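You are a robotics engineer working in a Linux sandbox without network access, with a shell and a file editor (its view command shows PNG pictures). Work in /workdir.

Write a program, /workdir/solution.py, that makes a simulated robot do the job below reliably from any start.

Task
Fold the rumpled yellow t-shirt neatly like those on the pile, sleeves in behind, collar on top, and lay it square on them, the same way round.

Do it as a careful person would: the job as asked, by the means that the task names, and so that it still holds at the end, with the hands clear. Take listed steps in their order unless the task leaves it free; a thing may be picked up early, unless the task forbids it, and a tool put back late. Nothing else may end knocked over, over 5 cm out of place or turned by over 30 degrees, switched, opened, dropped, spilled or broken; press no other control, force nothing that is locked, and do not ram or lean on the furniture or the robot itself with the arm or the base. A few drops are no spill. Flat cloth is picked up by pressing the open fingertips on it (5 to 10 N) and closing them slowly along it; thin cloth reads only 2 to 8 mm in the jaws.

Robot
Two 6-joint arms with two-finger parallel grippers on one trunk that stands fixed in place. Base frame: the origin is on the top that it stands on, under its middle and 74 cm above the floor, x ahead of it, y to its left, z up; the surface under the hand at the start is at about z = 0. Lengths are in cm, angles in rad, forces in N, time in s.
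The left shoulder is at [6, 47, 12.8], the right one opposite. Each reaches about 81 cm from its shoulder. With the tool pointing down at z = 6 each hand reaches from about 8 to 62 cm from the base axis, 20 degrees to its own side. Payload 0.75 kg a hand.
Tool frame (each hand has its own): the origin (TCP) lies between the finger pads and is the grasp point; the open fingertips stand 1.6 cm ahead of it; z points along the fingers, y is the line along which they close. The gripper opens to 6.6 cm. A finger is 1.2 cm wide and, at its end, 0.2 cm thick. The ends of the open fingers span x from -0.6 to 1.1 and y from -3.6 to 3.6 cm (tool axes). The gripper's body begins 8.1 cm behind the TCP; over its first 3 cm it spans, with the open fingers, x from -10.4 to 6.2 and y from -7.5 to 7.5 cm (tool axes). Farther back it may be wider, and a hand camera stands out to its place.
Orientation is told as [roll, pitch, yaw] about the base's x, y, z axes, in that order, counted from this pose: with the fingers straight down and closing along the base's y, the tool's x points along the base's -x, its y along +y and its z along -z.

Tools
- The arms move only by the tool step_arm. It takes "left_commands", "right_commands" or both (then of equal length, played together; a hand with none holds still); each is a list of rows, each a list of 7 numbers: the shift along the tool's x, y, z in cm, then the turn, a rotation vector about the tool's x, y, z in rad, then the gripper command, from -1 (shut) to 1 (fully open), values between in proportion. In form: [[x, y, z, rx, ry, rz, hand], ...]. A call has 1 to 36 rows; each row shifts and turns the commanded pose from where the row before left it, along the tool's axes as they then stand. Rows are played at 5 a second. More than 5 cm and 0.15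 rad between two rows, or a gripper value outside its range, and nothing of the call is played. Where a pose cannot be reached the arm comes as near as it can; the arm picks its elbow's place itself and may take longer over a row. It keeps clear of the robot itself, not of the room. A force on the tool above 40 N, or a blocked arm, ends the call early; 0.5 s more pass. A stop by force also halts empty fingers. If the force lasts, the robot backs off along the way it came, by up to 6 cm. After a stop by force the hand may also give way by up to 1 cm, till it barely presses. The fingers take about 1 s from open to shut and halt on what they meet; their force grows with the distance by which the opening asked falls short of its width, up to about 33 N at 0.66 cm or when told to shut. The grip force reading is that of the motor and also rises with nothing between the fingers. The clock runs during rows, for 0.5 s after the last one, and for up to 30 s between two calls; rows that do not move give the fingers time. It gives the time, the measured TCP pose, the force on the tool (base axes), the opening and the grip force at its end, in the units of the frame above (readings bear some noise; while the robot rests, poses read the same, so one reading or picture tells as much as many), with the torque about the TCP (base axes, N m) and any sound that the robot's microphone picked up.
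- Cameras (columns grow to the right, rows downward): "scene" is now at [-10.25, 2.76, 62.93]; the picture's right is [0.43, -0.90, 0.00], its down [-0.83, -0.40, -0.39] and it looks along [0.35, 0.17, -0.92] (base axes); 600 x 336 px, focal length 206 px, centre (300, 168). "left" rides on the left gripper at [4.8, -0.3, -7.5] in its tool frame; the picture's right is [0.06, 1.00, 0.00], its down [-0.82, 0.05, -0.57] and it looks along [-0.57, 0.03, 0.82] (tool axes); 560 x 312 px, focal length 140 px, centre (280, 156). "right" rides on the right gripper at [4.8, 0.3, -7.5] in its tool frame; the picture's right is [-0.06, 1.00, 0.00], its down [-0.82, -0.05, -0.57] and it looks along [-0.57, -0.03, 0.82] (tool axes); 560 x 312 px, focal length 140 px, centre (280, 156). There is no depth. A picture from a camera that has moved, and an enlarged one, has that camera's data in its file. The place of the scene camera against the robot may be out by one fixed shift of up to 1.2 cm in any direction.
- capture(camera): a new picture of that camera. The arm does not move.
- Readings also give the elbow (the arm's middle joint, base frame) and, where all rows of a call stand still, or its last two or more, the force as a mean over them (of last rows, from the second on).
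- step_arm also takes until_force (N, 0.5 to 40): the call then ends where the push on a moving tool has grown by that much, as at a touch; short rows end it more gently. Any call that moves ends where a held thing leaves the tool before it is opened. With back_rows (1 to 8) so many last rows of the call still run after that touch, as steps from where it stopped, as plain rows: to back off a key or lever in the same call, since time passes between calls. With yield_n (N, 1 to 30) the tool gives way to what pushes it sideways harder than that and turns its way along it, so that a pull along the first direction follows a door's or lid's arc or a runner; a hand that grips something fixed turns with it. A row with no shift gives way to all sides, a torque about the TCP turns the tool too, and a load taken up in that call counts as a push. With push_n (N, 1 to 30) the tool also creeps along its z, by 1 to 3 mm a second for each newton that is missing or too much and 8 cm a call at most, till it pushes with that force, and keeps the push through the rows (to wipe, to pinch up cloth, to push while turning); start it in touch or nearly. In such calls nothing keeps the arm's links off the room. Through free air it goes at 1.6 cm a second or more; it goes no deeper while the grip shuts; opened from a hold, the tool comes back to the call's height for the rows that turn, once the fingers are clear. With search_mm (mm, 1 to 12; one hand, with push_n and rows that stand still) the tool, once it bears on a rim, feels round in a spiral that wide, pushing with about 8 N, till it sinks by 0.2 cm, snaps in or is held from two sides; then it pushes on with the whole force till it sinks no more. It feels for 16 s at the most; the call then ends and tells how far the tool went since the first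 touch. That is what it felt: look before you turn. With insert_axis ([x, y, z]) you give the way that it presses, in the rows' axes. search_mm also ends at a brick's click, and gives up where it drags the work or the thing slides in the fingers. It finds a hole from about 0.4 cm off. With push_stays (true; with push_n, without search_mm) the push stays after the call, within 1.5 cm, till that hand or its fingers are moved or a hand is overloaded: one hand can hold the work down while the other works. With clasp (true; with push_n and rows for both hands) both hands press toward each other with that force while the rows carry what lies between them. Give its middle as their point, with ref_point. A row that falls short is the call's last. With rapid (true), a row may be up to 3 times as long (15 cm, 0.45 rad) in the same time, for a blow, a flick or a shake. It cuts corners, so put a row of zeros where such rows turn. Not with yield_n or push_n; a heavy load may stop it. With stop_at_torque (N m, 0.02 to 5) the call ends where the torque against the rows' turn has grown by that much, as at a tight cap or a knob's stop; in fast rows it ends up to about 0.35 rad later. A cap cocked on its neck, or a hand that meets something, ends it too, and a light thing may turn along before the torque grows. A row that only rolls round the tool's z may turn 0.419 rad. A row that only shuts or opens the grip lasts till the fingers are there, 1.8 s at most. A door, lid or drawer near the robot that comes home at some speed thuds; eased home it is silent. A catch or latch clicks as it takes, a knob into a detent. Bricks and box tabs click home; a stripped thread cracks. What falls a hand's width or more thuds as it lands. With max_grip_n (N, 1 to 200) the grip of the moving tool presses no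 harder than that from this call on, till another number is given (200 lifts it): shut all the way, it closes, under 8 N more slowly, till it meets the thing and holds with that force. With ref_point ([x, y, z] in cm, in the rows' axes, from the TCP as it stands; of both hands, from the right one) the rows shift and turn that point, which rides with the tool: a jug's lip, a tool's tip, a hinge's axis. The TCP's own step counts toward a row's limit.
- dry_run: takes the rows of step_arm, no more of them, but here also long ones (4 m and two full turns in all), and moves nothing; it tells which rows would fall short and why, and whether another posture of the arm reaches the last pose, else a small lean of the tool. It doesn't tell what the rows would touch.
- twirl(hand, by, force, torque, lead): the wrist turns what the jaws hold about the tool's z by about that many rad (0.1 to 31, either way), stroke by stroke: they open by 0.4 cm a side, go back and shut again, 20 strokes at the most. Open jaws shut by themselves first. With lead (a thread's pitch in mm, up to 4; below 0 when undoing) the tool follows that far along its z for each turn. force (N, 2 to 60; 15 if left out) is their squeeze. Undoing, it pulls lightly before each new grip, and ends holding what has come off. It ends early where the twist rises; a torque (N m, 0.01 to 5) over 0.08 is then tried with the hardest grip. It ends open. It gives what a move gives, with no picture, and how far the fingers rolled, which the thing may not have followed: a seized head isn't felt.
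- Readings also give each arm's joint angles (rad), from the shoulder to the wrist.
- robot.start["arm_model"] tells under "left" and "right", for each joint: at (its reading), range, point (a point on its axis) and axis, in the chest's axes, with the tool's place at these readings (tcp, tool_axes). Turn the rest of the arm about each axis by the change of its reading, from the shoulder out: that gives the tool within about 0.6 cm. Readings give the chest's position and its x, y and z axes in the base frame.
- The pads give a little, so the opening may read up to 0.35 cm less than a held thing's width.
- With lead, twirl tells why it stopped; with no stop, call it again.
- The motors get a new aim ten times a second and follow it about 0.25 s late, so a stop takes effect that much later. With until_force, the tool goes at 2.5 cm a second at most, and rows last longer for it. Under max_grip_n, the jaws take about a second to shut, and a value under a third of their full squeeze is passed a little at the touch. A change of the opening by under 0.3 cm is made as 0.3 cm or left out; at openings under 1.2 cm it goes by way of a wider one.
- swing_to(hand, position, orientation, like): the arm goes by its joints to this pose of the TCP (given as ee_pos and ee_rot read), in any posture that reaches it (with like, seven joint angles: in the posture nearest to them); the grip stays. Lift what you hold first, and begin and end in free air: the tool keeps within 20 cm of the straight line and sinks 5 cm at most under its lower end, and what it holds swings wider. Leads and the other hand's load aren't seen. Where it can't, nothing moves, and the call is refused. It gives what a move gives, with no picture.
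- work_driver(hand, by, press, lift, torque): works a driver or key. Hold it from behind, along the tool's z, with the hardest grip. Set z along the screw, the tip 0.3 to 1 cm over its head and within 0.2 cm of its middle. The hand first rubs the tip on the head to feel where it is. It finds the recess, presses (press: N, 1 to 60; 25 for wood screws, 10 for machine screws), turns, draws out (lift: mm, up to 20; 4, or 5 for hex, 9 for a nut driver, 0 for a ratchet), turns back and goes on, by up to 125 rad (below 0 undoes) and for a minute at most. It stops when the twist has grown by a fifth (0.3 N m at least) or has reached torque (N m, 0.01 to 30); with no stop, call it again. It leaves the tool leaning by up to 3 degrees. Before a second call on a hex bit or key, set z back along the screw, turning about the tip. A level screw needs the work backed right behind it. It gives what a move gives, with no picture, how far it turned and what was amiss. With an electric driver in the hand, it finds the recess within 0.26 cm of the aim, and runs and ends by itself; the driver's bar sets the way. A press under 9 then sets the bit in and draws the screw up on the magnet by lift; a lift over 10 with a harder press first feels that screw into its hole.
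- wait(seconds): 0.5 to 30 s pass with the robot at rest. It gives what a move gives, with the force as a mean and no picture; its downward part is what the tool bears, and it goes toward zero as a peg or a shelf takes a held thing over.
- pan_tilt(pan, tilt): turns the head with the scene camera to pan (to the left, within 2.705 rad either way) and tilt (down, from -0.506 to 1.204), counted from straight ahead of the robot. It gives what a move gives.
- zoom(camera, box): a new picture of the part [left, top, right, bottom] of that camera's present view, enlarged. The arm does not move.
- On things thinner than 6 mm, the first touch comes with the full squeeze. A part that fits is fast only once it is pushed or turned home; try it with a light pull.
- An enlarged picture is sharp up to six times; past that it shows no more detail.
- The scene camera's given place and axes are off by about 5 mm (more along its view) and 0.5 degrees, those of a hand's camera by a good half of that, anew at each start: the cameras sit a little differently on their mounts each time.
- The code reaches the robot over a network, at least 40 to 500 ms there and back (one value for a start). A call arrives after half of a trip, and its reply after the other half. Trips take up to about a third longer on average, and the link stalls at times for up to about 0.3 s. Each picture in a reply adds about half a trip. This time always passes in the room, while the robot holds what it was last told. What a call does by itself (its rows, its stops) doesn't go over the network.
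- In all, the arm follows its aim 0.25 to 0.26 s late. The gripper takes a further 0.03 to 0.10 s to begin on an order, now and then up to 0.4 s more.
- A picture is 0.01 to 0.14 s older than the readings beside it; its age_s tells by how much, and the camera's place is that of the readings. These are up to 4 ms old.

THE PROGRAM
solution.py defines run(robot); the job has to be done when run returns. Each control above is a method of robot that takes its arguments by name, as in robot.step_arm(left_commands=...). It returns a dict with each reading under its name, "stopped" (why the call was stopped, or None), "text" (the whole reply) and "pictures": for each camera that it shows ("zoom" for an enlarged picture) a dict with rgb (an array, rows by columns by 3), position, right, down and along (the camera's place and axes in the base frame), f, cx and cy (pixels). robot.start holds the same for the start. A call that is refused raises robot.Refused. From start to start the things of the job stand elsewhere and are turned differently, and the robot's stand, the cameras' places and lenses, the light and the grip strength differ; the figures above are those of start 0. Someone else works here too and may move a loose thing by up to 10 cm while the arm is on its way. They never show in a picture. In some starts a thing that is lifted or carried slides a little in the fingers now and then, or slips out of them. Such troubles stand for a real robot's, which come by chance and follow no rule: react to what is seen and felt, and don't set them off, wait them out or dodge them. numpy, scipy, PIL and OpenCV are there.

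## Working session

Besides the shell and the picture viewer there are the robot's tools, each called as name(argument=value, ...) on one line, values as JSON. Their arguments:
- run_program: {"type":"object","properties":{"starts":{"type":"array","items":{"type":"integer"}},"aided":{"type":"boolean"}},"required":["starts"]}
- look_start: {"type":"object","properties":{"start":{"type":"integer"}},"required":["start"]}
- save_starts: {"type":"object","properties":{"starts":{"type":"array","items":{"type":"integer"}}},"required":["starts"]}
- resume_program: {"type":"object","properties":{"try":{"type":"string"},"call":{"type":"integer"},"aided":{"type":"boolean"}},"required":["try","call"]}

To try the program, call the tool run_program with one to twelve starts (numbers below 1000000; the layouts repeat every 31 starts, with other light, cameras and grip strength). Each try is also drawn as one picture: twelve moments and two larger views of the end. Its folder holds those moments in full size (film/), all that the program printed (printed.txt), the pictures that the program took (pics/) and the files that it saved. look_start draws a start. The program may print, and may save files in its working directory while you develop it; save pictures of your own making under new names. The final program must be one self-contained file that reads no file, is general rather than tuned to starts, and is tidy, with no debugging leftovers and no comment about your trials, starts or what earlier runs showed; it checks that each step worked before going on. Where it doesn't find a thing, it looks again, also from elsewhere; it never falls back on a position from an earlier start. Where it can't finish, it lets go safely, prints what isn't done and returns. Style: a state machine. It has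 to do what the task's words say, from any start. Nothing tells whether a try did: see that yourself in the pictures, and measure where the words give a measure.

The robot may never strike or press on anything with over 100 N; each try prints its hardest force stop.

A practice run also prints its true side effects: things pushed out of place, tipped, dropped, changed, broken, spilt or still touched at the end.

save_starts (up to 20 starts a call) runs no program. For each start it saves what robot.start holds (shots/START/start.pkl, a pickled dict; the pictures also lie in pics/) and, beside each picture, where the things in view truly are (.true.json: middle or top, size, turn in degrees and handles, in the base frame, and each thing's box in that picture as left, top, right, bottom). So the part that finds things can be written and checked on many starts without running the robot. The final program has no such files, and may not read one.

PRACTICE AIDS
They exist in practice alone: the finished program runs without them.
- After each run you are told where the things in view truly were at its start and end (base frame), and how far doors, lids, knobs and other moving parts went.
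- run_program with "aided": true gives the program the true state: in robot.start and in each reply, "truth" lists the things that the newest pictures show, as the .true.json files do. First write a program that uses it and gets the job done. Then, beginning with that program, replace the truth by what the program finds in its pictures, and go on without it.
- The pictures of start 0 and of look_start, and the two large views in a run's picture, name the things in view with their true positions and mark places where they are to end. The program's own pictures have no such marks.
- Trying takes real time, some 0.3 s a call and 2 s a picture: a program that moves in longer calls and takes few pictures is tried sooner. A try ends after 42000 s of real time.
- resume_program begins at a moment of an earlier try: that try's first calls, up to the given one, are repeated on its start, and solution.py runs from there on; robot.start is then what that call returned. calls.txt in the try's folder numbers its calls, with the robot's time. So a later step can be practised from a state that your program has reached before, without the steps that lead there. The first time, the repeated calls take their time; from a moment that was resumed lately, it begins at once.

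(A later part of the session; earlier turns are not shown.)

```bash
cd /workdir && cat src/a_geometry.py src/b_motion.py src/g_hands.py
```

```text
import contextlib
import enum
import functools
import itertools
import math

import cv2
import numpy as np
from scipy.optimize import least_squares
from scipy.spatial.transform import Rotation

SIDES = ("left", "right")
OTHER = {"left": "right", "right": "left"}
SIGN = {"left": 1.0, "right": -1.0}
UP = np.array([0.0, 0.0, 1.0])
QUARTER = math.pi / 2

# The robot (cm, rad).
SHOULDER = {side: np.array([6.0, 47.0 * SIGN[side], 12.8]) for side in SIDES}
UPPER_ARM, FOREARM, HAND = 30.6, 30.0, 21.6
WRIST_REACH, WRIST_BEND, STOOP = 59.0, 2.08, 1.2
TOOL_DOWN = np.diag([-1.0, 1.0, -1.0])
FULL_OPENING = 6.6
FINGERTIP = np.array([0.25, 0.0, 1.6])
GRIPPER_HULL = np.array(
    [[6.2, 0, -7], [2.5, 7.5, -8.1], [2.5, -7.5, -8.1], [-2.5, 7.5, -8.1], [-2.5, -7.5, -8.1],
     [2.5, 0, -8.1], [2, 4, -4], [2, -4, -4], [-10.4, 2.5, -8.1], [-10.4, -2.5, -8.1],
     [-13, 0, -12], [4, 0, -14], [4, 4, -20], [4, -4, -20]]) - FINGERTIP
POST_FOOT, POST_TOP = np.array([1.0, 0.0, 0.0]), np.array([-16.0, 0.0, 52.0])
HEAD, HEAD_RADIUS = np.array([-14.0, 0.0, 61.0]), 9.0
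POST_RADIUS, POST_FOOT_RADIUS, ARM_FOOT_RADIUS = 2.5, 5.0, 10.7


class Setback(Exception):
    """A step did not work; the job looks again and goes on from what it sees."""


class OutOfReach(Setback):
    """The hands cannot do a step where the shirt lies."""


# ---------------------------------------------------------------- geometry

def unit(vector):
    vector = np.asarray(vector, float)
    return vector / (np.linalg.norm(vector, axis=-1, keepdims=True) + 1e-9)


def heading(vector):
    return math.atan2(vector[1], vector[0])


def direction(angle):
    return np.stack([np.cos(angle), np.sin(angle)], -1)


def wrapped(angle, period=2 * math.pi):
    return (angle + period / 2) % period - period / 2


def at_height(xy, z):
    xy = np.asarray(xy, float)[..., :2]
    return np.concatenate([xy, np.broadcast_to(z, xy.shape[:-1])[..., None]], -1)


def turn(rotation_vector):
    return Rotation.from_rotvec(rotation_vector).as_matrix()


def turn_between(start, end):
    """The rotation vector, in the axes of start, that leads from start to end."""
    return Rotation.from_matrix(start.T @ end).as_rotvec()


def tool_axes(yaw, tilt):
    """The tool leaning by tilt towards yaw, its fingers closing level and across yaw."""
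    yaw, tilt = np.broadcast_arrays(yaw, tilt)
    ahead, sine, cosine = at_height(direction(yaw), 0.0), np.sin(tilt)[..., None], np.cos(tilt)[..., None]
    return np.stack([-cosine * ahead - sine * UP, np.cross(UP, ahead), sine * ahead - cosine * UP], -1)


def lean_of(axes):
    """The level rotation vector by which a tool leans away from straight down."""
    return unit(np.cross(-UP, axes[:, 2])) * math.acos(np.clip(-axes[2, 2], -1, 1))


def yaw_of(axes):
    """The yaw that a tool has when it is stood upright."""
    return heading(-(turn(-lean_of(axes)) @ axes)[:, 0])


def bearing(side, point):
    return heading(np.asarray(point)[:2] - SHOULDER[side][:2])


def outward(side, point, tilt):
    """The pose at point with the tool leaning straight away from the arm's shoulder."""
    return np.asarray(point, float), tool_axes(bearing(side, point), tilt)


def give(side, point):
    """By how many cm a hand's aim has to sink for each newton that it is to press at this point."""
    return (np.linalg.norm((point - SHOULDER[side])[:2]) / 28) ** 1.8 / 28


def arm_posture(side, point, axes):
    """Shoulder-to-wrist distance, upper arm's stoop, wrist's bend and forearm's direction for poses."""
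    wrist = point - HAND * axes[..., 2] - SHOULDER[side]
    span = np.linalg.norm(wrist, axis=-1)
    inner = np.arccos(np.clip((span ** 2 + FOREARM ** 2 - UPPER_ARM ** 2) / (2 * span * FOREARM), -1, 1))
    slope = np.arctan2(np.hypot(wrist[..., 0], wrist[..., 1]), wrist[..., 2])
    forearm = at_height(unit(wrist[..., :2]) * np.sin(slope + inner)[..., None], np.cos(slope + inner))
    return span, slope - inner, np.arccos(np.clip((forearm * axes[..., 2]).sum(-1), -1, 1)), forearm


def within_reach(side, point, axes):
    """The nearest pose that the arm holds without stretching out or overbending its wrist."""
    for _ in range(400):
        span, stoop, bend, _ = arm_posture(side, point, axes)
        if span <= WRIST_REACH and stoop <= STOOP and bend <= WRIST_BEND:
            break
        away = unit(point - SHOULDER[side])
        if axes[:, 2] @ away > 0.9:
            point = point - 0.1 * away
        else:
            axes = turn(0.01 * unit(np.cross(axes[:, 2], away))) @ axes
    return point, axes


def post_distance(points):
    """The distance of points from the head and the post that carries it."""
    along = POST_TOP - POST_FOOT
    share = np.clip((points - POST_FOOT) @ along / (along @ along), 0, 1)
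    return np.minimum(np.linalg.norm(points - POST_FOOT - share[..., None] * along, axis=-1) - POST_RADIUS,
                      np.linalg.norm(points - HEAD, axis=-1) - HEAD_RADIUS)


def excess(values):
    """The squares of what lies above zero."""
    return np.maximum(values, 0) ** 2


def box_distance(local, half_size):
    """Signed distance of points from a rectangle about the origin."""
    beyond = np.abs(local) - half_size
    return np.linalg.norm(np.maximum(beyond, 0), axis=-1) + np.minimum(beyond.max(-1), 0)


class Frame:
    """Axes on the table: v runs towards a shirt's collar and u to the right of that."""

    def __init__(self, origin, angle):
        self.origin = np.asarray(origin, float)
        self.angle = float(angle)
        self.v = direction(self.angle)
        self.u = np.array([self.v[1], -self.v[0]])

    def world(self, local):
        local = np.asarray(local, float)
        return self.origin + local[..., :1] * self.u + local[..., 1:] * self.v

    def local(self, points):
        offset = np.asarray(points, float)[..., :2] - self.origin
        return np.stack([offset @ self.u, offset @ self.v], -1)

    def moved(self, local=(0.0, 0.0), twist=0.0):
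        return Frame(self.world(local), self.angle + twist)


# ---------------------------------------------------------------- motion

class Arms:
    """Moves both hands through poses, each the fingertips' place and the tool's axes in the base frame.

    Rows are queued, and flush() plays them in short calls.
    """

    ROW_SHIFT, ROW_TURN = 4.5, 0.14
    ROWS_PER_CALL, ROWS_WITH_CLOTH = 16, 9
    LARGEST_LAG, FRICTION = 5.5, 3.0

    def __init__(self, robot):
        self.robot = robot
        self.reading = robot.start
        self.rows = []
        self.aim = {side: self.pose(side) for side in SIDES}
        self.opening = {side: self.width(side) for side in SIDES}

    def pose(self, side):
        axes = Rotation.from_euler("xyz", self.reading[side + "_ee_rot"]).as_matrix() @ TOOL_DOWN
        return np.array(self.reading[side + "_ee_pos"], float) + axes @ FINGERTIP, axes

    def place(self, side):
        return self.pose(side)[0]

    def lag(self, side):
        """How far the soft joints have left a hand from its aim."""
        return self.place(side) - self.aim[side][0]

    def width(self, side):
        return float(self.reading[side + "_grip_width"])

    def push(self, side):
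        """How hard a hand that has just come down presses on what is under it."""
        return self.reading[side + "_ft_force"][2] - self.FRICTION

    def holds_cloth(self, side):
        return self.opening[side] == 0 and 0.04 < self.width(side) < 2.5

    def resync(self):
        """Starts afresh from where the hands are measured to be."""
        self.rows = []
        self.reading = self.robot.wait(seconds=0.5)
        self.aim = {side: self.pose(side) for side in SIDES}
        self.opening = {side: 0.0 if self.width(side) < 1.2 else self.width(side) for side in SIDES}

    def step(self, poses=None, openings=None):
        """Queues one row."""
        row = {}
        for side in SIDES:
            (point, axes), opening = self.aim[side], self.opening[side]
            self.aim[side] = next_point, next_axes = (poses or {}).get(side, (point, axes))
            self.opening[side] = (openings or {}).get(side, opening)
            shift = next_point - point - (next_axes - axes) @ FINGERTIP
            grip = min(2 * self.opening[side] / FULL_OPENING - 1, 1)
            command = [float(value) for value in (*(axes.T @ shift), *turn_between(axes, next_axes), grip)]
            row[side] = command, next_point, side in (poses or {}) or side in (openings or {})
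        self.rows.append(row)

    def pause(self, sides, rows):
        for _ in range(rows):
            self.step({side: self.aim[side] for side in sides})

    def work_fingers(self, openings, rows, shifts=None):
        """Queues an even change of the openings; a slight roll keeps the rows from waiting for the fingers."""
        starts = {side: (*self.aim[side], self.opening[side]) for side in openings}
        for row in range(1, rows + 1):
            roll, share = turn((0, 0, 0.004 * (row % 2))), row / rows
            self.step({side: (point + share * shifts[side] if shifts else point, axes @ roll)
                       for side, (point, axes, _) in starts.items()},
                      {side: (1 - share) * opening + share * openings[side] for side, (_, _, opening) in starts.items()})

    def flush(self):
        while self.rows:
            most = self.ROWS_WITH_CLOTH if any(0.04 < self.width(side) < 2.5 for side in SIDES) else self.ROWS_PER_CALL
            size = math.ceil(len(self.rows) / math.ceil(len(self.rows) / most))
            part, self.rows = self.rows[:size], self.rows[size:]
            sides = [side for side in SIDES if any(row[side][2] for row in part)]
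            self.reading = self.robot.step_arm(**{side + "_commands": [row[side][0] for row in part] for side in sides})
            if self.reading["stopped"]:
                raise Setback("a move was stopped: " + str(self.reading["stopped"]))
            if "out of reach" in self.reading["text"] or any(
                    np.linalg.norm(self.place(side) - part[-1][side][1]) > self.LARGEST_LAG for side in sides):
                raise Setback("a hand fell short of its pose")

    def queue(self, ways, speed=ROW_SHIFT, openings=None):
        """Queues the hands' lists of (point, axes or None) to be gone through together, at speed cm a row."""
        here = {side: self.aim[side] for side in ways}
        fine = []
        for index in range(max(map(len, ways.values()))):
            goal = {}
            for side, way in ways.items():
                point, axes = way[min(index, len(way) - 1)]
                goal[side] = np.asarray(point, float), here[side][1] if axes is None else axes
            count = 1 + int(8 * self._rows_needed(here, goal, speed))
            fine += [{side: within_reach(side, *pose) for side, pose in poses.items()}
                     for poses in self._between(here, goal, count)]
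            here = goal
        for poses, following in zip(fine, fine[1:] + [None]):
            if following is None or self._rows_needed(self.aim, following, speed) > 1:
                count = 1 + int(self._rows_needed(self.aim, poses, self.ROW_SHIFT))
                for row in self._between(self.aim, poses, count):
                    self.step(row, openings)

    def move(self, ways, speed=ROW_SHIFT, openings=None):
        self.queue(ways, speed, openings)
        self.flush()

    @staticmethod
    def _between(starts, ends, count):
        lines = {side: (*starts[side], point - starts[side][0], turn_between(starts[side][1], axes))
                 for side, (point, axes) in ends.items()}
        return [{side: (point + share * shift, axes @ turn(share * twist))
                 for side, (point, axes, shift, twist) in lines.items()} for share in np.arange(1, count + 1) / count]

    def _rows_needed(self, starts, ends, speed):
        return max(max(np.linalg.norm(point - starts[side][0]) / speed,
                       np.linalg.norm(turn_between(starts[side][1], axes)) / self.ROW_TURN)
                   for side, (point, axes) in ends.items())

    def swing(self, side, point, axes):
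        """Goes to a pose by the joints, which frees a stuck arm and makes its aim exact again."""
        angles = Rotation.from_matrix(axes @ TOOL_DOWN).as_euler("xyz")
        self.reading = self.robot.swing_to(hand=side, position=(point - axes @ FINGERTIP).tolist(),
                                           orientation=angles.tolist(), like=[0.0, -0.3, 0.0, 1.7, 0.0, 1.7, 0.0])
        self.aim[side] = (point, axes) if np.linalg.norm(self.place(side) - point) < 3 else self.pose(side)


# ---------------------------------------------------------------- handling cloth

class Hands:
    """Pinches cloth, carries it and lets go of it."""

    TRAVEL_HEIGHT, HOVER_HEIGHT = 13.0, 2.6
    PINCH_FORCE, SPREAD_FORCE, DRIFT = 8.0, 4.0, 0.4
    SCOOP_FORCE, SCOOP_DEPTH, SCOOP_BIAS, ROCK, PACKET = 9.0, 4.3, 0.01, 0.3, 1.0
    LAYER = 0.078
    REST = {side: outward(side, (33, 47 * SIGN[side], 24), 0.0) for side in SIDES}

    def __init__(self, arms):
        self.arms = arms

    def _route(self, side, point, axes):
        """A way to a pose above the things on the table, turning the wrist the way that is free."""
        start, start_axes = self.arms.aim[side]
        start = at_height(start, max(start[2], self.TRAVEL_HEIGHT))
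        end = at_height(point, max(point[2] + 2, self.TRAVEL_HEIGHT) if point[2] < self.TRAVEL_HEIGHT else point[2])
        middle = (start + end) / 2
        middle[0] = max(middle[0], min(20.0, 34.0 - abs(middle[1])))
        middle += detour(side, middle)
        twists = [wrapped(yaw_of(each) - bearing(side, place)) for place, each in ((start, start_axes), (end, axes))]
        lean = (lean_of(start_axes) + lean_of(axes)) / 2
        halfway = turn(lean) @ tool_axes(bearing(side, middle) + sum(twists) / 2, 0.0)
        return [(start, start_axes), (middle, halfway), (end, axes), (point, axes)]

    def go(self, poses, openings=None):
        self.arms.move({side: self._route(side, *pose) for side, pose in poses.items()}, openings=openings)

    def park(self):
        """Takes the hands out of the camera's view, keeping most of their twist."""
        poses = {}
        for side in SIDES:
            (point, axes), rest = self.arms.aim[side], self.REST[side][0]
            if np.linalg.norm(point - rest) > 1:
                twist = np.clip(wrapped(yaw_of(axes) - bearing(side, point)), -1.6, 1.6)
                poses[side] = rest, tool_axes(bearing(side, rest) + twist, 0.0)
        if poses:
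            self.go(poses)

    def _short_of(self, poses, width):
        return {side: pose for side, pose in poses.items() if not self.arms.holds_cloth(side) or self.arms.width(side) < width}

    def pinch(self, poses, opening, ridges=1):
        """Pinches so many layers up into a ridge; a hand that gets too few tries again, wider and harder."""
        arms = self.arms
        self.go({side: (point + self.HOVER_HEIGHT * UP, axes) for side, (point, axes) in poses.items()},
                dict.fromkeys(poses, opening))
        for attempt in range(3):
            if attempt:
                self.spread_and_let_go(poses, opening)
                opening = min(opening + 0.8, FULL_OPENING)
                arms.move({side: [(arms.aim[side][0] + 1.5 * UP, None)] for side in poses})
                arms.move({side: [(point + self.HOVER_HEIGHT * UP, axes)] for side, (point, axes) in poses.items()},
                          2.0, dict.fromkeys(poses, opening))
            self._touch({side: point for side, (point, _) in poses.items()})
            self._press(poses, self.PINCH_FORCE + 2 * attempt + 0.4 * ridges)
            arms.work_fingers(dict.fromkeys(poses, 0.0), 3 + round(opening / 2))
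            arms.flush()
            poses = self._short_of(poses, (1.8 * ridges - 1.15) * self.LAYER)
            if not poses:
                return
        raise Setback("the fingers did not catch the cloth")

    @staticmethod
    def _fingers(axes):
        """For a tool that is rolled over a crease: the way from its lower finger to the upper one, and into the cloth."""
        upwards = np.sign(axes[2, 1]) * axes[:, 1]
        return upwards, unit(at_height(upwards + axes[:, 2], 0.0))

    def scoop(self, side, point, axes):
        """Pins folded cloth at a point with the inner finger, while the outer one sweeps its edge up against it.

        The hand first rocks from one finger to the other to feel at which roll both bear. It rolls on
        as they close, so that the outer one stays on the table, and ends with the given axes.
        """
        arms = self.arms
        upwards = self._fingers(axes)[0]
        away, last_roll = unit(np.cross(upwards, axes[:, 2])), math.atan2(upwards[2], -axes[2, 2])

        def posed(gap, roll):
            rolled = turn((last_roll - min(roll, last_roll)) * away) @ axes
            return point - gap / 2 * self._fingers(rolled)[0], rolled

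        start, rolled = posed(FULL_OPENING, self.ROCK)
        self.go({side: (start + (self.HOVER_HEIGHT + 2.5) * UP, rolled)}, {side: FULL_OPENING})
        arms.move({side: [(start + (self.HOVER_HEIGHT + 1) * UP, None)]})
        self._touch({side: start + 1.7 * UP})
        heights, aims = [], []
        for roll in (self.ROCK, 0.0):
            arms.queue({side: [(arms.aim[side][0], posed(FULL_OPENING, roll)[1])]})
            self._press([side], self.SCOOP_FORCE)
            arms.flush()
            heights.append(arms.place(side)[2])
            aims.append(arms.aim[side][0])
        level = np.clip(self.ROCK / 2 + (heights[1] - heights[0]) / FULL_OPENING + self.SCOOP_BIAS, 0.05, self.ROCK)
        print("     rock", side, np.round(heights, 2).tolist(), "level", round(float(level), 3))
        offset = aims[0] - (self.ROCK - level) * FULL_OPENING / 2 * UP - posed(FULL_OPENING, level)[0]
        for opening in np.linspace(FULL_OPENING, 0, 10):
            gap = max(opening, self.PACKET)
            place, rolled = posed(gap, level + math.asin(self.PACKET / gap) - math.asin(self.PACKET / FULL_OPENING))
            arms.queue({side: [(place + offset, rolled)]}, openings={side: opening})
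        arms.pause([side], 2)
        arms.flush()

    def slide_out(self, sides):
        """Opens the upper fingers and draws the lower ones out from under the creases."""
        ways = {side: self._fingers(self.arms.aim[side][1]) for side in sides}
        self.arms.work_fingers(dict.fromkeys(sides, 1.6), 2, {side: 0.5 * upwards for side, (upwards, _) in ways.items()})
        self.arms.pause(sides, 1)
        self.arms.work_fingers(dict.fromkeys(sides, 4.0), 4,
                               {side: 1.4 * upwards - 4.5 * inwards + 1.2 * UP for side, (upwards, inwards) in ways.items()})
        self._lift_off(sides)

    def _touch(self, points):
        """Lowers the hovering fingertips onto the cloth, allowing for their lag and their drift from the shoulder."""
        arms = self.arms
        points = {side: point - at_height(self.DRIFT * direction(bearing(side, point)), 0.0) for side, point in points.items()}
        if max(np.linalg.norm(arms.lag(side)[:2]) for side in points) > 1.0:
            arms.move({side: [(at_height(point - arms.lag(side), arms.aim[side][0][2] - 0.7), None)]
                       for side, point in points.items()})
        arms.move({side: [(point - arms.lag(side) + rise * UP, None) for rise in (0.9, -0.1 - 5 * give(side, point))]
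                   for side, point in points.items()}, 1.5)

    def _press(self, sides, force):
        """Feels its way down till the fingertips bear on something, and queues the rest of the push."""
        arms = self.arms
        for attempt in range(4):
            arms.queue({side: [(arms.aim[side][0] - UP * np.clip(
                (force - arms.push(side)) * give(side, arms.aim[side][0]), -0.3, 1.0), None)] for side in sides})
            if attempt == 3 or all(arms.push(side) > 0.35 * force for side in sides):
                return arms.pause(sides, 1)
            arms.flush()

    def carry(self, leg, speed, rest=0):
        """Takes the held cloth along a leg of a plan, lets it come to rest and makes sure that it is still held."""
        self.arms.queue(leg, speed)
        self.arms.pause(leg, rest)
        self.arms.flush()
        if not all(self.arms.holds_cloth(side) for side in leg):
            raise Setback("the cloth slipped out of the fingers")

    def lay(self, leg, speed, exact=1):
        """Carries along a leg, making up for the joints' lag on so many of its last points."""
        count = len(leg["left"])
        if count > exact:
            self.carry({side: poses[:-exact] for side, poses in leg.items()}, speed)
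        for first in range(count - exact, count, 3):
            lags = {side: np.clip(self.arms.lag(side), -2, 2) for side in leg}
            self.carry({side: [(point - lags[side], axes) for point, axes in poses[first:first + 3]]
                        for side, poses in leg.items()}, speed if first + 3 < count else min(speed, 2.0))

    def settle(self, points):
        """Corrects what the hands' last move has left over."""
        errors = {side: np.clip(self.arms.place(side) - point, -1.5, 1.5) for side, point in points.items()}
        if max(map(np.linalg.norm, errors.values())) > 0.5:
            self.arms.queue({side: [(self.arms.aim[side][0] - error, None)] for side, error in errors.items()}, 1.0)

    def let_go(self, sides, opening=3.5, sweep=(0.0, 0.0)):
        """Opens and lifts the fingers, which first sweep the pinched ridge flat if asked."""
        self.arms.work_fingers(dict.fromkeys(sides, opening), 2)
        self.arms.pause(sides, 2)
        self._lift_off(sides, sweep)

    def _lift_off(self, sides, sweep=(0.0, 0.0)):
        arms = self.arms
        swept = {side: arms.aim[side][0] + at_height(sweep, 0.0) for side in sides}
        arms.queue({side: [(point, None), (point + 3 * UP - 2 * arms.aim[side][1][:, 2], None)]
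                    for side, point in swept.items()}, 2.0)
        arms.flush()

    def withdraw(self, side):
        """Opens a hand wherever it has got to and takes it to its rest by the joints."""
        arms = self.arms
        arms.work_fingers({side: 3.5}, 2)
        arms.pause([side], 2)
        with contextlib.suppress(Setback):
            arms.move({side: [(at_height(arms.aim[side][0], max(arms.aim[side][0][2], self.TRAVEL_HEIGHT)), None)]})
        arms.resync()
        arms.swing(side, *self.REST[side])

    def set_down(self, height):
        """Queues the lowering of both hands till their fingertips bear lightly on something at this height."""
        arms = self.arms
        arms.queue({side: [(arms.aim[side][0] - (arms.place(side)[2] - height + self.SPREAD_FORCE * give(
            side, arms.aim[side][0])) * UP, None)] for side in SIDES}, 1.0)

    def spread_and_let_go(self, sides, opening, shift=(0.0, 0.0)):
        """Opens fingers whose tips bear on the cloth, which draws the pinched ridge out again, and lifts them."""
        self.arms.work_fingers(dict.fromkeys(sides, opening), 3 + round(opening / 2), dict.fromkeys(sides, at_height(shift, 0.0)))
        self.arms.pause(sides, 1)
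        self._lift_off(sides)
```

```bash
cd /workdir && cat src/f_plan.py src/d_pattern.py
```

```text
# ---------------------------------------------------------------- planning

TWIST_STEP = math.radians(10)
TWISTS = TWIST_STEP * np.arange(-14, 15)
TILTS = np.radians(np.arange(-30, 51, 5))
LEANS = turn([(0, 0, 0)] + [angle * at_height(direction(azimuth), 0.0) for angle in np.radians(np.arange(12, 100, 12))
                            for azimuth in np.radians(np.arange(0, 360, 20))])


def pose_costs(side, point, axes, pile, partner=None):
    """How awkward poses are: out of reach, or near the post, the pile, the table or the other hand."""
    span, stoop, bend, forearm = arm_posture(side, point + 1.0 * UP, axes)
    roll = np.arctan2((forearm * axes[..., 1]).sum(-1), -(forearm * axes[..., 0]).sum(-1))
    cost = 8 * excess(span - WRIST_REACH + 0.3) + 0.1 * excess(span - 55) + 1000 * excess(stoop - STOOP + 0.02)
    cost += 100 * excess(bend - WRIST_BEND + 0.08)
    sideways = unit(np.cross(UP, forearm))
    droop = (np.cross(sideways, forearm) * axes[..., 2]).sum(-1)
    cost += 30 * excess(0.3 - droop) + 30 * excess(np.abs(roll) - 2.5)
    hull = point + np.swapaxes(axes @ GRIPPER_HULL.T, -1, -2)
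    arm = (point - HAND * axes[..., 2])[..., None, :] - forearm[..., None, :] * np.array([[0], [9], [18]])
    cost += 0.2 * excess(16 - np.linalg.norm(arm[..., 0, :2] - SHOULDER[side][:2], axis=-1))
    gap = np.minimum(post_distance(hull).min(-1), post_distance(arm).min(-1) - 3.5)
    cost += 0.5 * excess(5 - gap) + 15 * excess(2.8 - gap)
    cost += 5 * excess(1 - hull[..., 2].min(-1))
    if pile.distance(point) < 25 and point[2] < 25:
        cost += 5 * excess(2 - np.maximum(pile.distance(hull), hull[..., 2] - Pile.HEIGHT).min(-1))
    if partner is not None:
        middle = (point[:2] + partner[:2]) / 2
        cost += 3 * excess(((hull[..., :2] - middle) @ unit(partner[:2] - middle)).max(-1) + 2.0)
    return cost + (1.0 if point[2] < 10 else 0.3) * (1 + axes[..., 2, 2]) + (point[2] < 10) * 2 * axes[..., 2, 1] ** 2


class Pinch:
    """Where the fingers are to pinch, and the heading of the line along which they close."""

    def __init__(self, point, closing, height=0.3, strictness=4.0):
        self.point, self.closing, self.strictness = at_height(point, height), closing, strictness


class Plan:
    """Poses for one hand or two along legs of points, so that the cloth in the fingers is twisted little.

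    A hand starts with a Pinch or from the pose in which it holds cloth already. A leg gives each
    hand an array of points.
    """

    def __init__(self, pile, starts, legs, twist_cost=1.0):
        self.pile, self.twist_cost, sides = pile, twist_cost, list(starts)
        first = {side: start.point if isinstance(start, Pinch) else start[0] for side, start in starts.items()}
        lines = {side: np.vstack([first[side]] + [leg[side] for leg in legs]) for side in sides}
        ends = np.cumsum([0] + [len(leg[sides[0]]) for leg in legs])
        self.cost, poses = 0.0, {}
        for side in sides:
            cost, axes = self._axes_along(side, starts[side], lines[side], lines.get(OTHER[side]))
            self.cost += cost
            poses[side] = list(zip(lines[side], axes))
        self.starts = {side: poses[side][0] for side in sides}
        self.legs = [{side: poses[side][a + 1:b + 1] for side in sides} for a, b in zip(ends, ends[1:])]

    def _axes_along(self, side, start, points, partners):
        """Chooses first the yaw at each point and then the lean, each time for the whole way at once."""
        pinching = isinstance(start, Pinch)
        if partners is None:
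            partners, turns = [None] * len(points), np.zeros(len(points))
        else:
            turns = np.unwrap([heading(between) for between in partners - points])
        natural = (start.closing - QUARTER if pinching else yaw_of(start[1])) + turns - turns[0]
        bearings = np.unwrap([bearing(side, point) for point in points])
        yaws = list((bearings + wrapped(natural - bearings, TWIST_STEP))[:, None] + TWISTS)
        options = [LEANS @ tool_axes(yaw[:, None], 0.0) for yaw in yaws]
        if pinching:
            options[0] = tool_axes(yaws[0][:, None], TILTS)
            first = start.strictness * wrapped(yaws[0] - natural[0], math.pi) ** 2 + 0.15 * TWISTS ** 2
        else:
            yaws[0] = bearings[:1] + wrapped(natural[0] - bearings[0])
            options[0], first = start[1][None, None], 0.0
        costs = [pose_costs(side, *stop) for stop in zip(points, options, itertools.repeat(self.pile), partners)]
        twists = [after - before[:, None] for before, after in zip(yaws, yaws[1:])]
        total, chosen = cheapest_chain(
            [first + costs[0].min(1)] + [0.35 * (cost.min(1) + 0.05 * TWISTS ** 2) for cost in costs[1:]],
            [3 * self.twist_cost * (twist - shared) ** 2 + 50 * excess(np.abs(twist) - 1)
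             for twist, shared in zip(twists, np.diff(turns))])
        options = [option[index] for option, index in zip(options, chosen)]
        _, leans = cheapest_chain([cost[index] * (1 if k else 4) for k, (cost, index) in enumerate(zip(costs, chosen))],
                                  [6 * (1 - before[..., 2] @ after[..., 2].T) for before, after in zip(options, options[1:])])
        return total, [option[index] for option, index in zip(options, leans)]


class EdgePlan(Plan):
    """Poses for two hands that hold folded cloth by its creases, each with one finger under it.

    A tool is rolled about its crease, pitched about the line between the hands as the cloth comes
    to hang, and swivelled a little about the vertical if need be. edge_of tells for each hand
    whether it holds the shirt's right crease (1) or its left one (-1).
    """

    ROLL, PITCH, SWIVEL = np.radians(np.mgrid[32:90:14, -60:46:15, -30:31:15].reshape(3, -1))

    def __init__(self, pile, starts, legs, edge_of):
        self.edge_of = edge_of
        super().__init__(pile, starts, legs)

    def _axes_along(self, side, start, points, partners):
        grips = (turn(np.outer(self.SWIVEL, UP)) @ turn(np.outer(self.PITCH, (-self.edge_of[side], 0, 0)))
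                 @ turn(np.outer(self.ROLL, (0, -1, 0))))
        hanging = np.clip((points[:, 2] - points[-1, 2]) / 6, 0, 1)
        strains = [10 * (self.PITCH + 0.65 * share) ** 2 + 3 * (self.ROLL - 0.8) ** 2 + 8 * self.SWIVEL ** 2 for share in hanging]
        chains = []
        for upright in tool_axes(np.array([QUARTER, -QUARTER]), 0.0):
            options = [turn(heading(between) * UP) @ grips @ upright for between in partners - points]
            costs = [0.35 * (pose_costs(side, point, option, self.pile, partner) + strain)
                     for point, option, partner, strain in zip(points, options, partners, strains)]
            if isinstance(start, Pinch):
                costs[0] = 3 * costs[0] + 1000 * (self.ROLL > self.ROLL.min()) + 20 * self.PITCH ** 2 + 30 * self.SWIVEL ** 2
            else:
                options[0], costs[0] = start[1][None], np.zeros(1)
            steps = [3 - before.reshape(-1, 9) @ after.reshape(-1, 9).T for before, after in zip(options, options[1:])]
            total, chosen = cheapest_chain(costs, [3 * step + 20 * excess(step - 1) for step in steps])
            chains.append((total, [option[index] for option, index in zip(options, chosen)]))
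        return min(chains, key=cost_of)


def cost_of(option):
    return option[0]


def cheapest_chain(costs, step_costs):
    """One choice from each list of costs, so that they and the steps between them cost least: (cost, choices)."""
    total, came_from = costs[0], []
    for cost, step in zip(costs[1:], step_costs):
        ways = total[:, None] + step
        came_from.append(ways.argmin(0))
        total = ways.min(0) + cost
    chosen = [total.argmin()]
    for links in reversed(came_from):
        chosen.insert(0, links[chosen[0]])
    return float(total.min()), chosen


def slope_down(length, drag, end_height=1.2):
    """The profile, as (way still to go, height), on which hanging cloth of this length is laid down."""
    share = np.linspace(0, 1, 9)
    return np.stack([(length + drag) * (1 - share), end_height + (length + 2.5 - end_height) * (1 - share ** 1.35)], -1)


def lay_points(spot, way, profile):
    """The points of a hand that follows a profile along a way and ends above spot."""
    return at_height(np.asarray(spot)[:2] - profile[:, :1] * way, profile[:, 1])


def post_gap(side, points, height):
    """How far ahead of the post an arm passes on its way to points at this height; negative if it passes behind."""
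    shoulder = SHOULDER[side][:2]
    offset = points[..., :2] - shoulder
    post = POST_FOOT[:2] + np.multiply.outer((height + 8) / POST_TOP[2], (POST_TOP - POST_FOOT)[:2]) - shoulder
    share = np.clip((offset * post).sum(-1) / ((offset * offset).sum(-1) + 1e-6), 0, 1)
    nearest = share[..., None] * offset - post
    return np.linalg.norm(nearest, axis=-1) * np.where((share < 1) & (nearest[..., 0] < 0), -1, 1)


def detour(side, points):
    """The shifts that take points out of the zone above the shoulder and keep the arm off the post."""
    offset = points[..., :2] - SHOULDER[side][:2]
    shift = unit(offset) * np.maximum(20 - np.linalg.norm(offset, axis=-1, keepdims=True), 0)
    shift[..., 0] += 1.2 * np.maximum(15 - post_gap(side, points, points[..., 2]), 0)
    return at_height(shift, 0.0)


def with_detour(ways, weights):
    """The ways of two hands, shifted alike as far as either of them needs it."""
    left, right = (detour(side, ways[side]) for side in SIDES)
    shift = np.where(np.abs(left) > np.abs(right), left, right) * np.reshape(weights, (-1, 1))
    return {side: way + shift for side, way in ways.items()}


def lift_points(starts, ends, count=6):
    """Ways on which two hands rise early, turn about each other and keep the cloth between them spread."""
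    share = np.linspace(0, 1, count + 1)[1:]
    first, last = (pair["left"] - pair["right"] for pair in (starts, ends))
    angles = heading(first) + share ** 1.5 * wrapped(heading(last) - heading(first))
    spans = np.interp(share, (0, 1), (np.linalg.norm(first[:2]), np.linalg.norm(last[:2])))
    start, end = sum(starts.values()) / 2, sum(ends.values()) / 2
    middles = start + (end - start) * np.stack([share ** 1.5, share ** 1.5, 1 - (1 - share) ** 2], -1)
    ways = {side: middles + at_height(SIGN[side] * spans[:, None] / 2 * direction(angles), 0.0) for side in SIDES}
    return with_detour(ways, np.minimum(3 * (1 - share), 1))


def hang_and_lay(starts, ends, way, profile):
    """Two legs: from the pinches up into a hang, and from there down along a profile to the ends."""
    lay = {side: lay_points(ends[side], way, profile) for side in SIDES}
    raised = {side: at_height(starts[side], max(starts[side][2], 3) + 1) for side in SIDES}
    lift = lift_points(raised, {side: lay[side][0] for side in SIDES})
    return [{side: np.vstack([raised[side], lift[side]]) for side in SIDES}, {side: lay[side][1:] for side in SIDES}]


# ---------------------------------------------------------------- the shirt's pattern

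# The flat shirt (cm): u from its middle line, v from the middle of its neck.
LENGTH, HALF_WIDTH, PRINT_DEPTH = 43.2, 15.3, 14.4
CREASE, HEM_CREASE = 9.4, 8.7
HALF_OUTLINE = np.array([(0, -0.2), (5.6, 0.8), (7, -0.2), (13.2, -2.9), (24.5, -10.2), (18.8, -18.7),
                         (HALF_WIDTH, -17.2), (HALF_WIDTH, -LENGTH)])
OUTLINE = np.vstack([HALF_OUTLINE, HALF_OUTLINE[:0:-1] * (-1, 1)])
HALF_TOP = np.array([(0, -0.3), (1, -0.23), (2, -0.11), (3, 0.1), (4, 0.39), (4.5, 0.64), (5, 0.98), (5.5, 0.93),
                     (6, 0.54), (6.5, 0.06), (7, -0.19), (8, -0.66), (9, -1.12), (10, -1.53), (14, -3.5)])


def tips_of(silhouette, depth=3.0):
    """The corners of a silhouette, as (index on its outline, inward direction, sharpness)."""
    outline = silhouette.outline
    step = round(depth / 0.25)
    before, after = np.roll(outline, step, 0) - outline, np.roll(outline, -step, 0) - outline
    inwards = unit(unit(before) + unit(after))
    sharpness = np.where(silhouette.distance(outline + 0.5 * (before + after)) < 0,
                         math.pi - np.arccos(np.clip((unit(before) * unit(after)).sum(1), -1, 1)), 0)
    return [(k, inwards[k], float(sharpness[k])) for k in range(len(outline))
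            if sharpness[k] > 0.5 and sharpness[k] >= np.roll(sharpness, step - k)[:2 * step + 1].max()]


def likely_hems(silhouette):
    """Straight edges between two corners that may be the hem: (doubt, frame, width), the best first."""
    outline, found = silhouette.outline, []
    corners = [index for index, _, sharpness in tips_of(silhouette) if sharpness > 0.6]
    for first, second in itertools.permutations(corners, 2):
        ring = np.roll(outline, -first, 0)
        last = (second - first) % len(outline)
        width = np.linalg.norm(ring[last] - ring[0])
        if not 23 < width < 36 or 0.25 * last > 1.3 * width:
            continue
        frame = Frame((ring[0] + ring[last]) / 2, heading(ring[last] - ring[0]) + QUARTER)
        if frame.local(silhouette.centre)[1] < 0:
            frame = Frame(frame.origin, frame.angle + math.pi)
        ring = frame.local(ring)
        doubt = ((width - 30.8) / 2.5) ** 2 + (np.abs(ring[:last, 1]).mean() / 0.9) ** 2
        doubt += excess((34 - ring[:, 1].max()) / 4) + excess((ring[:, 1].max() - 47) / 2)
        for corner, way in ((0, -1), (last, 1)):
            flank = (ring[(corner + way * np.arange(12, 76)) % len(ring)] - ring[corner]) * (-np.sign(ring[corner, 0]), 1)
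            slant = np.median(np.arctan2(flank[:, 0], flank[:, 1]))
            doubt += (slant / (0.21 if slant < 0 else 0.49)) ** 2 + np.abs(flank @ direction(-slant)).mean() ** 2
        found.append((float(doubt), frame, float(width)))
    return sorted(found, key=lambda entry: entry[0])


def likely_collars(silhouette, reach=10.0):
    """The stretches of the outline that look most like the collar: (error, frame at the neck), the best first."""
    half = HALF_TOP[HALF_TOP[:, 0] <= reach]
    top = np.vstack([half[:0:-1] * (-1, 1), half])
    before, after = np.roll(silhouette.outline, 21, 0), np.roll(silhouette.outline, -21, 0)
    ups = unit(after - before)[:, ::-1] * (-1, 1)
    ups *= np.sign(np.median(silhouette.distance(silhouette.outline + ups)))
    necks = (before + after) / 2 - 0.95 * ups
    laid = necks[:, None] + top[:, :1] * (ups[:, ::-1] * (1, -1))[:, None] + top[:, 1:] * ups[:, None]
    errors = (silhouette.distance(laid) ** 2).mean(1)
    shoulders = np.maximum(top[:, :1] * (1, -1) - 6, 0) / 4

    def residuals(values):
        bent = top * (1 + values[3] / 10, 1) + np.outer(shoulders @ values[4:], (0, 1))
        return np.concatenate([silhouette.distance(Frame(values[:2], values[2] / 8).world(bent)), 0.75 * values[3:]])

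    dips = [k for k in np.argsort(errors) if errors[k] <= np.roll(errors, 10 - k)[:21].min()]
    fits = [least_squares(residuals, [*necks[k], 8 * heading(ups[k]), 0, 0, 0], max_nfev=15) for k in dips[:5]]
    return [(math.sqrt(2 * fit.cost / len(top)), Frame(fit.x[:2], fit.x[2] / 8))
            for fit in sorted(fits, key=lambda fit: fit.cost)]


def farthest(points, axis, way, marks):
    """The indices of the points of an outline that lie farthest one way along an axis, at marks of the other axis."""
    aside = np.abs(points[:, 1 - axis] - np.reshape(marks, (-1, 1)))
    return (way * points[:, axis] - 200 * np.maximum(aside - 0.4, 0)).argmax(1)


class Edge:
    """The straight line nearest to one side of an outline between two marks, as far as that side is in plain view."""

    def __init__(self, points, plain, axis, way, low, high, usual):
        marks = np.linspace(low, high, 29)
        found = farthest(points, axis, way, marks)
        marks, values = marks[plain[found]], points[found[plain[found]], axis]
        self.seen = len(marks) > 3
        if not self.seen:
            marks, values = np.zeros(1), np.array([usual])
        first, second = np.nonzero(marks[:, None] - marks > 4)
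        self.slope = float(np.median((values[second] - values[first]) / (marks[second] - marks[first]))) if len(first) > 5 else 0.0
        self.offset = float(np.median(values - self.slope * marks))
        self.roughness = float(np.sqrt(np.mean((values - self.at(marks)) ** 2)))
        self.bulge = float(np.max(way * (values - self.at(marks))))

    def at(self, mark):
        return self.offset + self.slope * mark


class Trunk:
    """The hem and the sides of a shirt that lies face up; the sides named in folded are turned under.

    Its frame has its origin at the neck and runs along the shirt's middle line, as the open sides
    tell it, or else along the creases.
    """

    def __init__(self, outline, plain, neck, folded=()):
        frame, span = neck, {way: way * (3.0 if way in folded else 13.5) for way in (-1, 1)}
        for _ in range(4):
            self.frame, self.outline = frame, frame.local(outline)
            self.hem = Edge(self.outline, plain, 1, -1, span[-1], span[1], -LENGTH)
            self.length = -self.hem.offset
            self.sides = {way: Edge(self.outline, plain, 0, way, 3 - self.length, -4 if way in folded else 19 - self.length,
                                    way * (CREASE if way in folded else HALF_WIDTH)) for way in (-1, 1)}
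            level = 8 - self.length
            span.update({way: self.sides[way].at(level - 6) - 2 * way for way in folded})
            slopes = [(side.at(level) - way * HALF_WIDTH) / level
                      for way, side in self.sides.items() if side.seen and way not in folded]
            frame = frame.moved(twist=-math.atan(np.mean(slopes or [self.sides[way].slope for way in folded] or 0)))
        self.top = float(self.outline[:, 1].max())

    def top_at(self, u):
        return self.outline[farthest(self.outline, 1, 1, u)[0], 1]

    def edge_at(self, way, v):
        """The outermost point of one side within a finger's width of this level."""
        return np.array([way * (way * self.outline[farthest(self.outline, 0, way, v + np.linspace(-1, 1, 5)), 0]).max(), v])

    def reach(self, way, v):
        """How far out one side lies at this level."""
        return way * self.sides[way].at(v)

    def width(self, v):
        return self.reach(1, v) + self.reach(-1, v)
```

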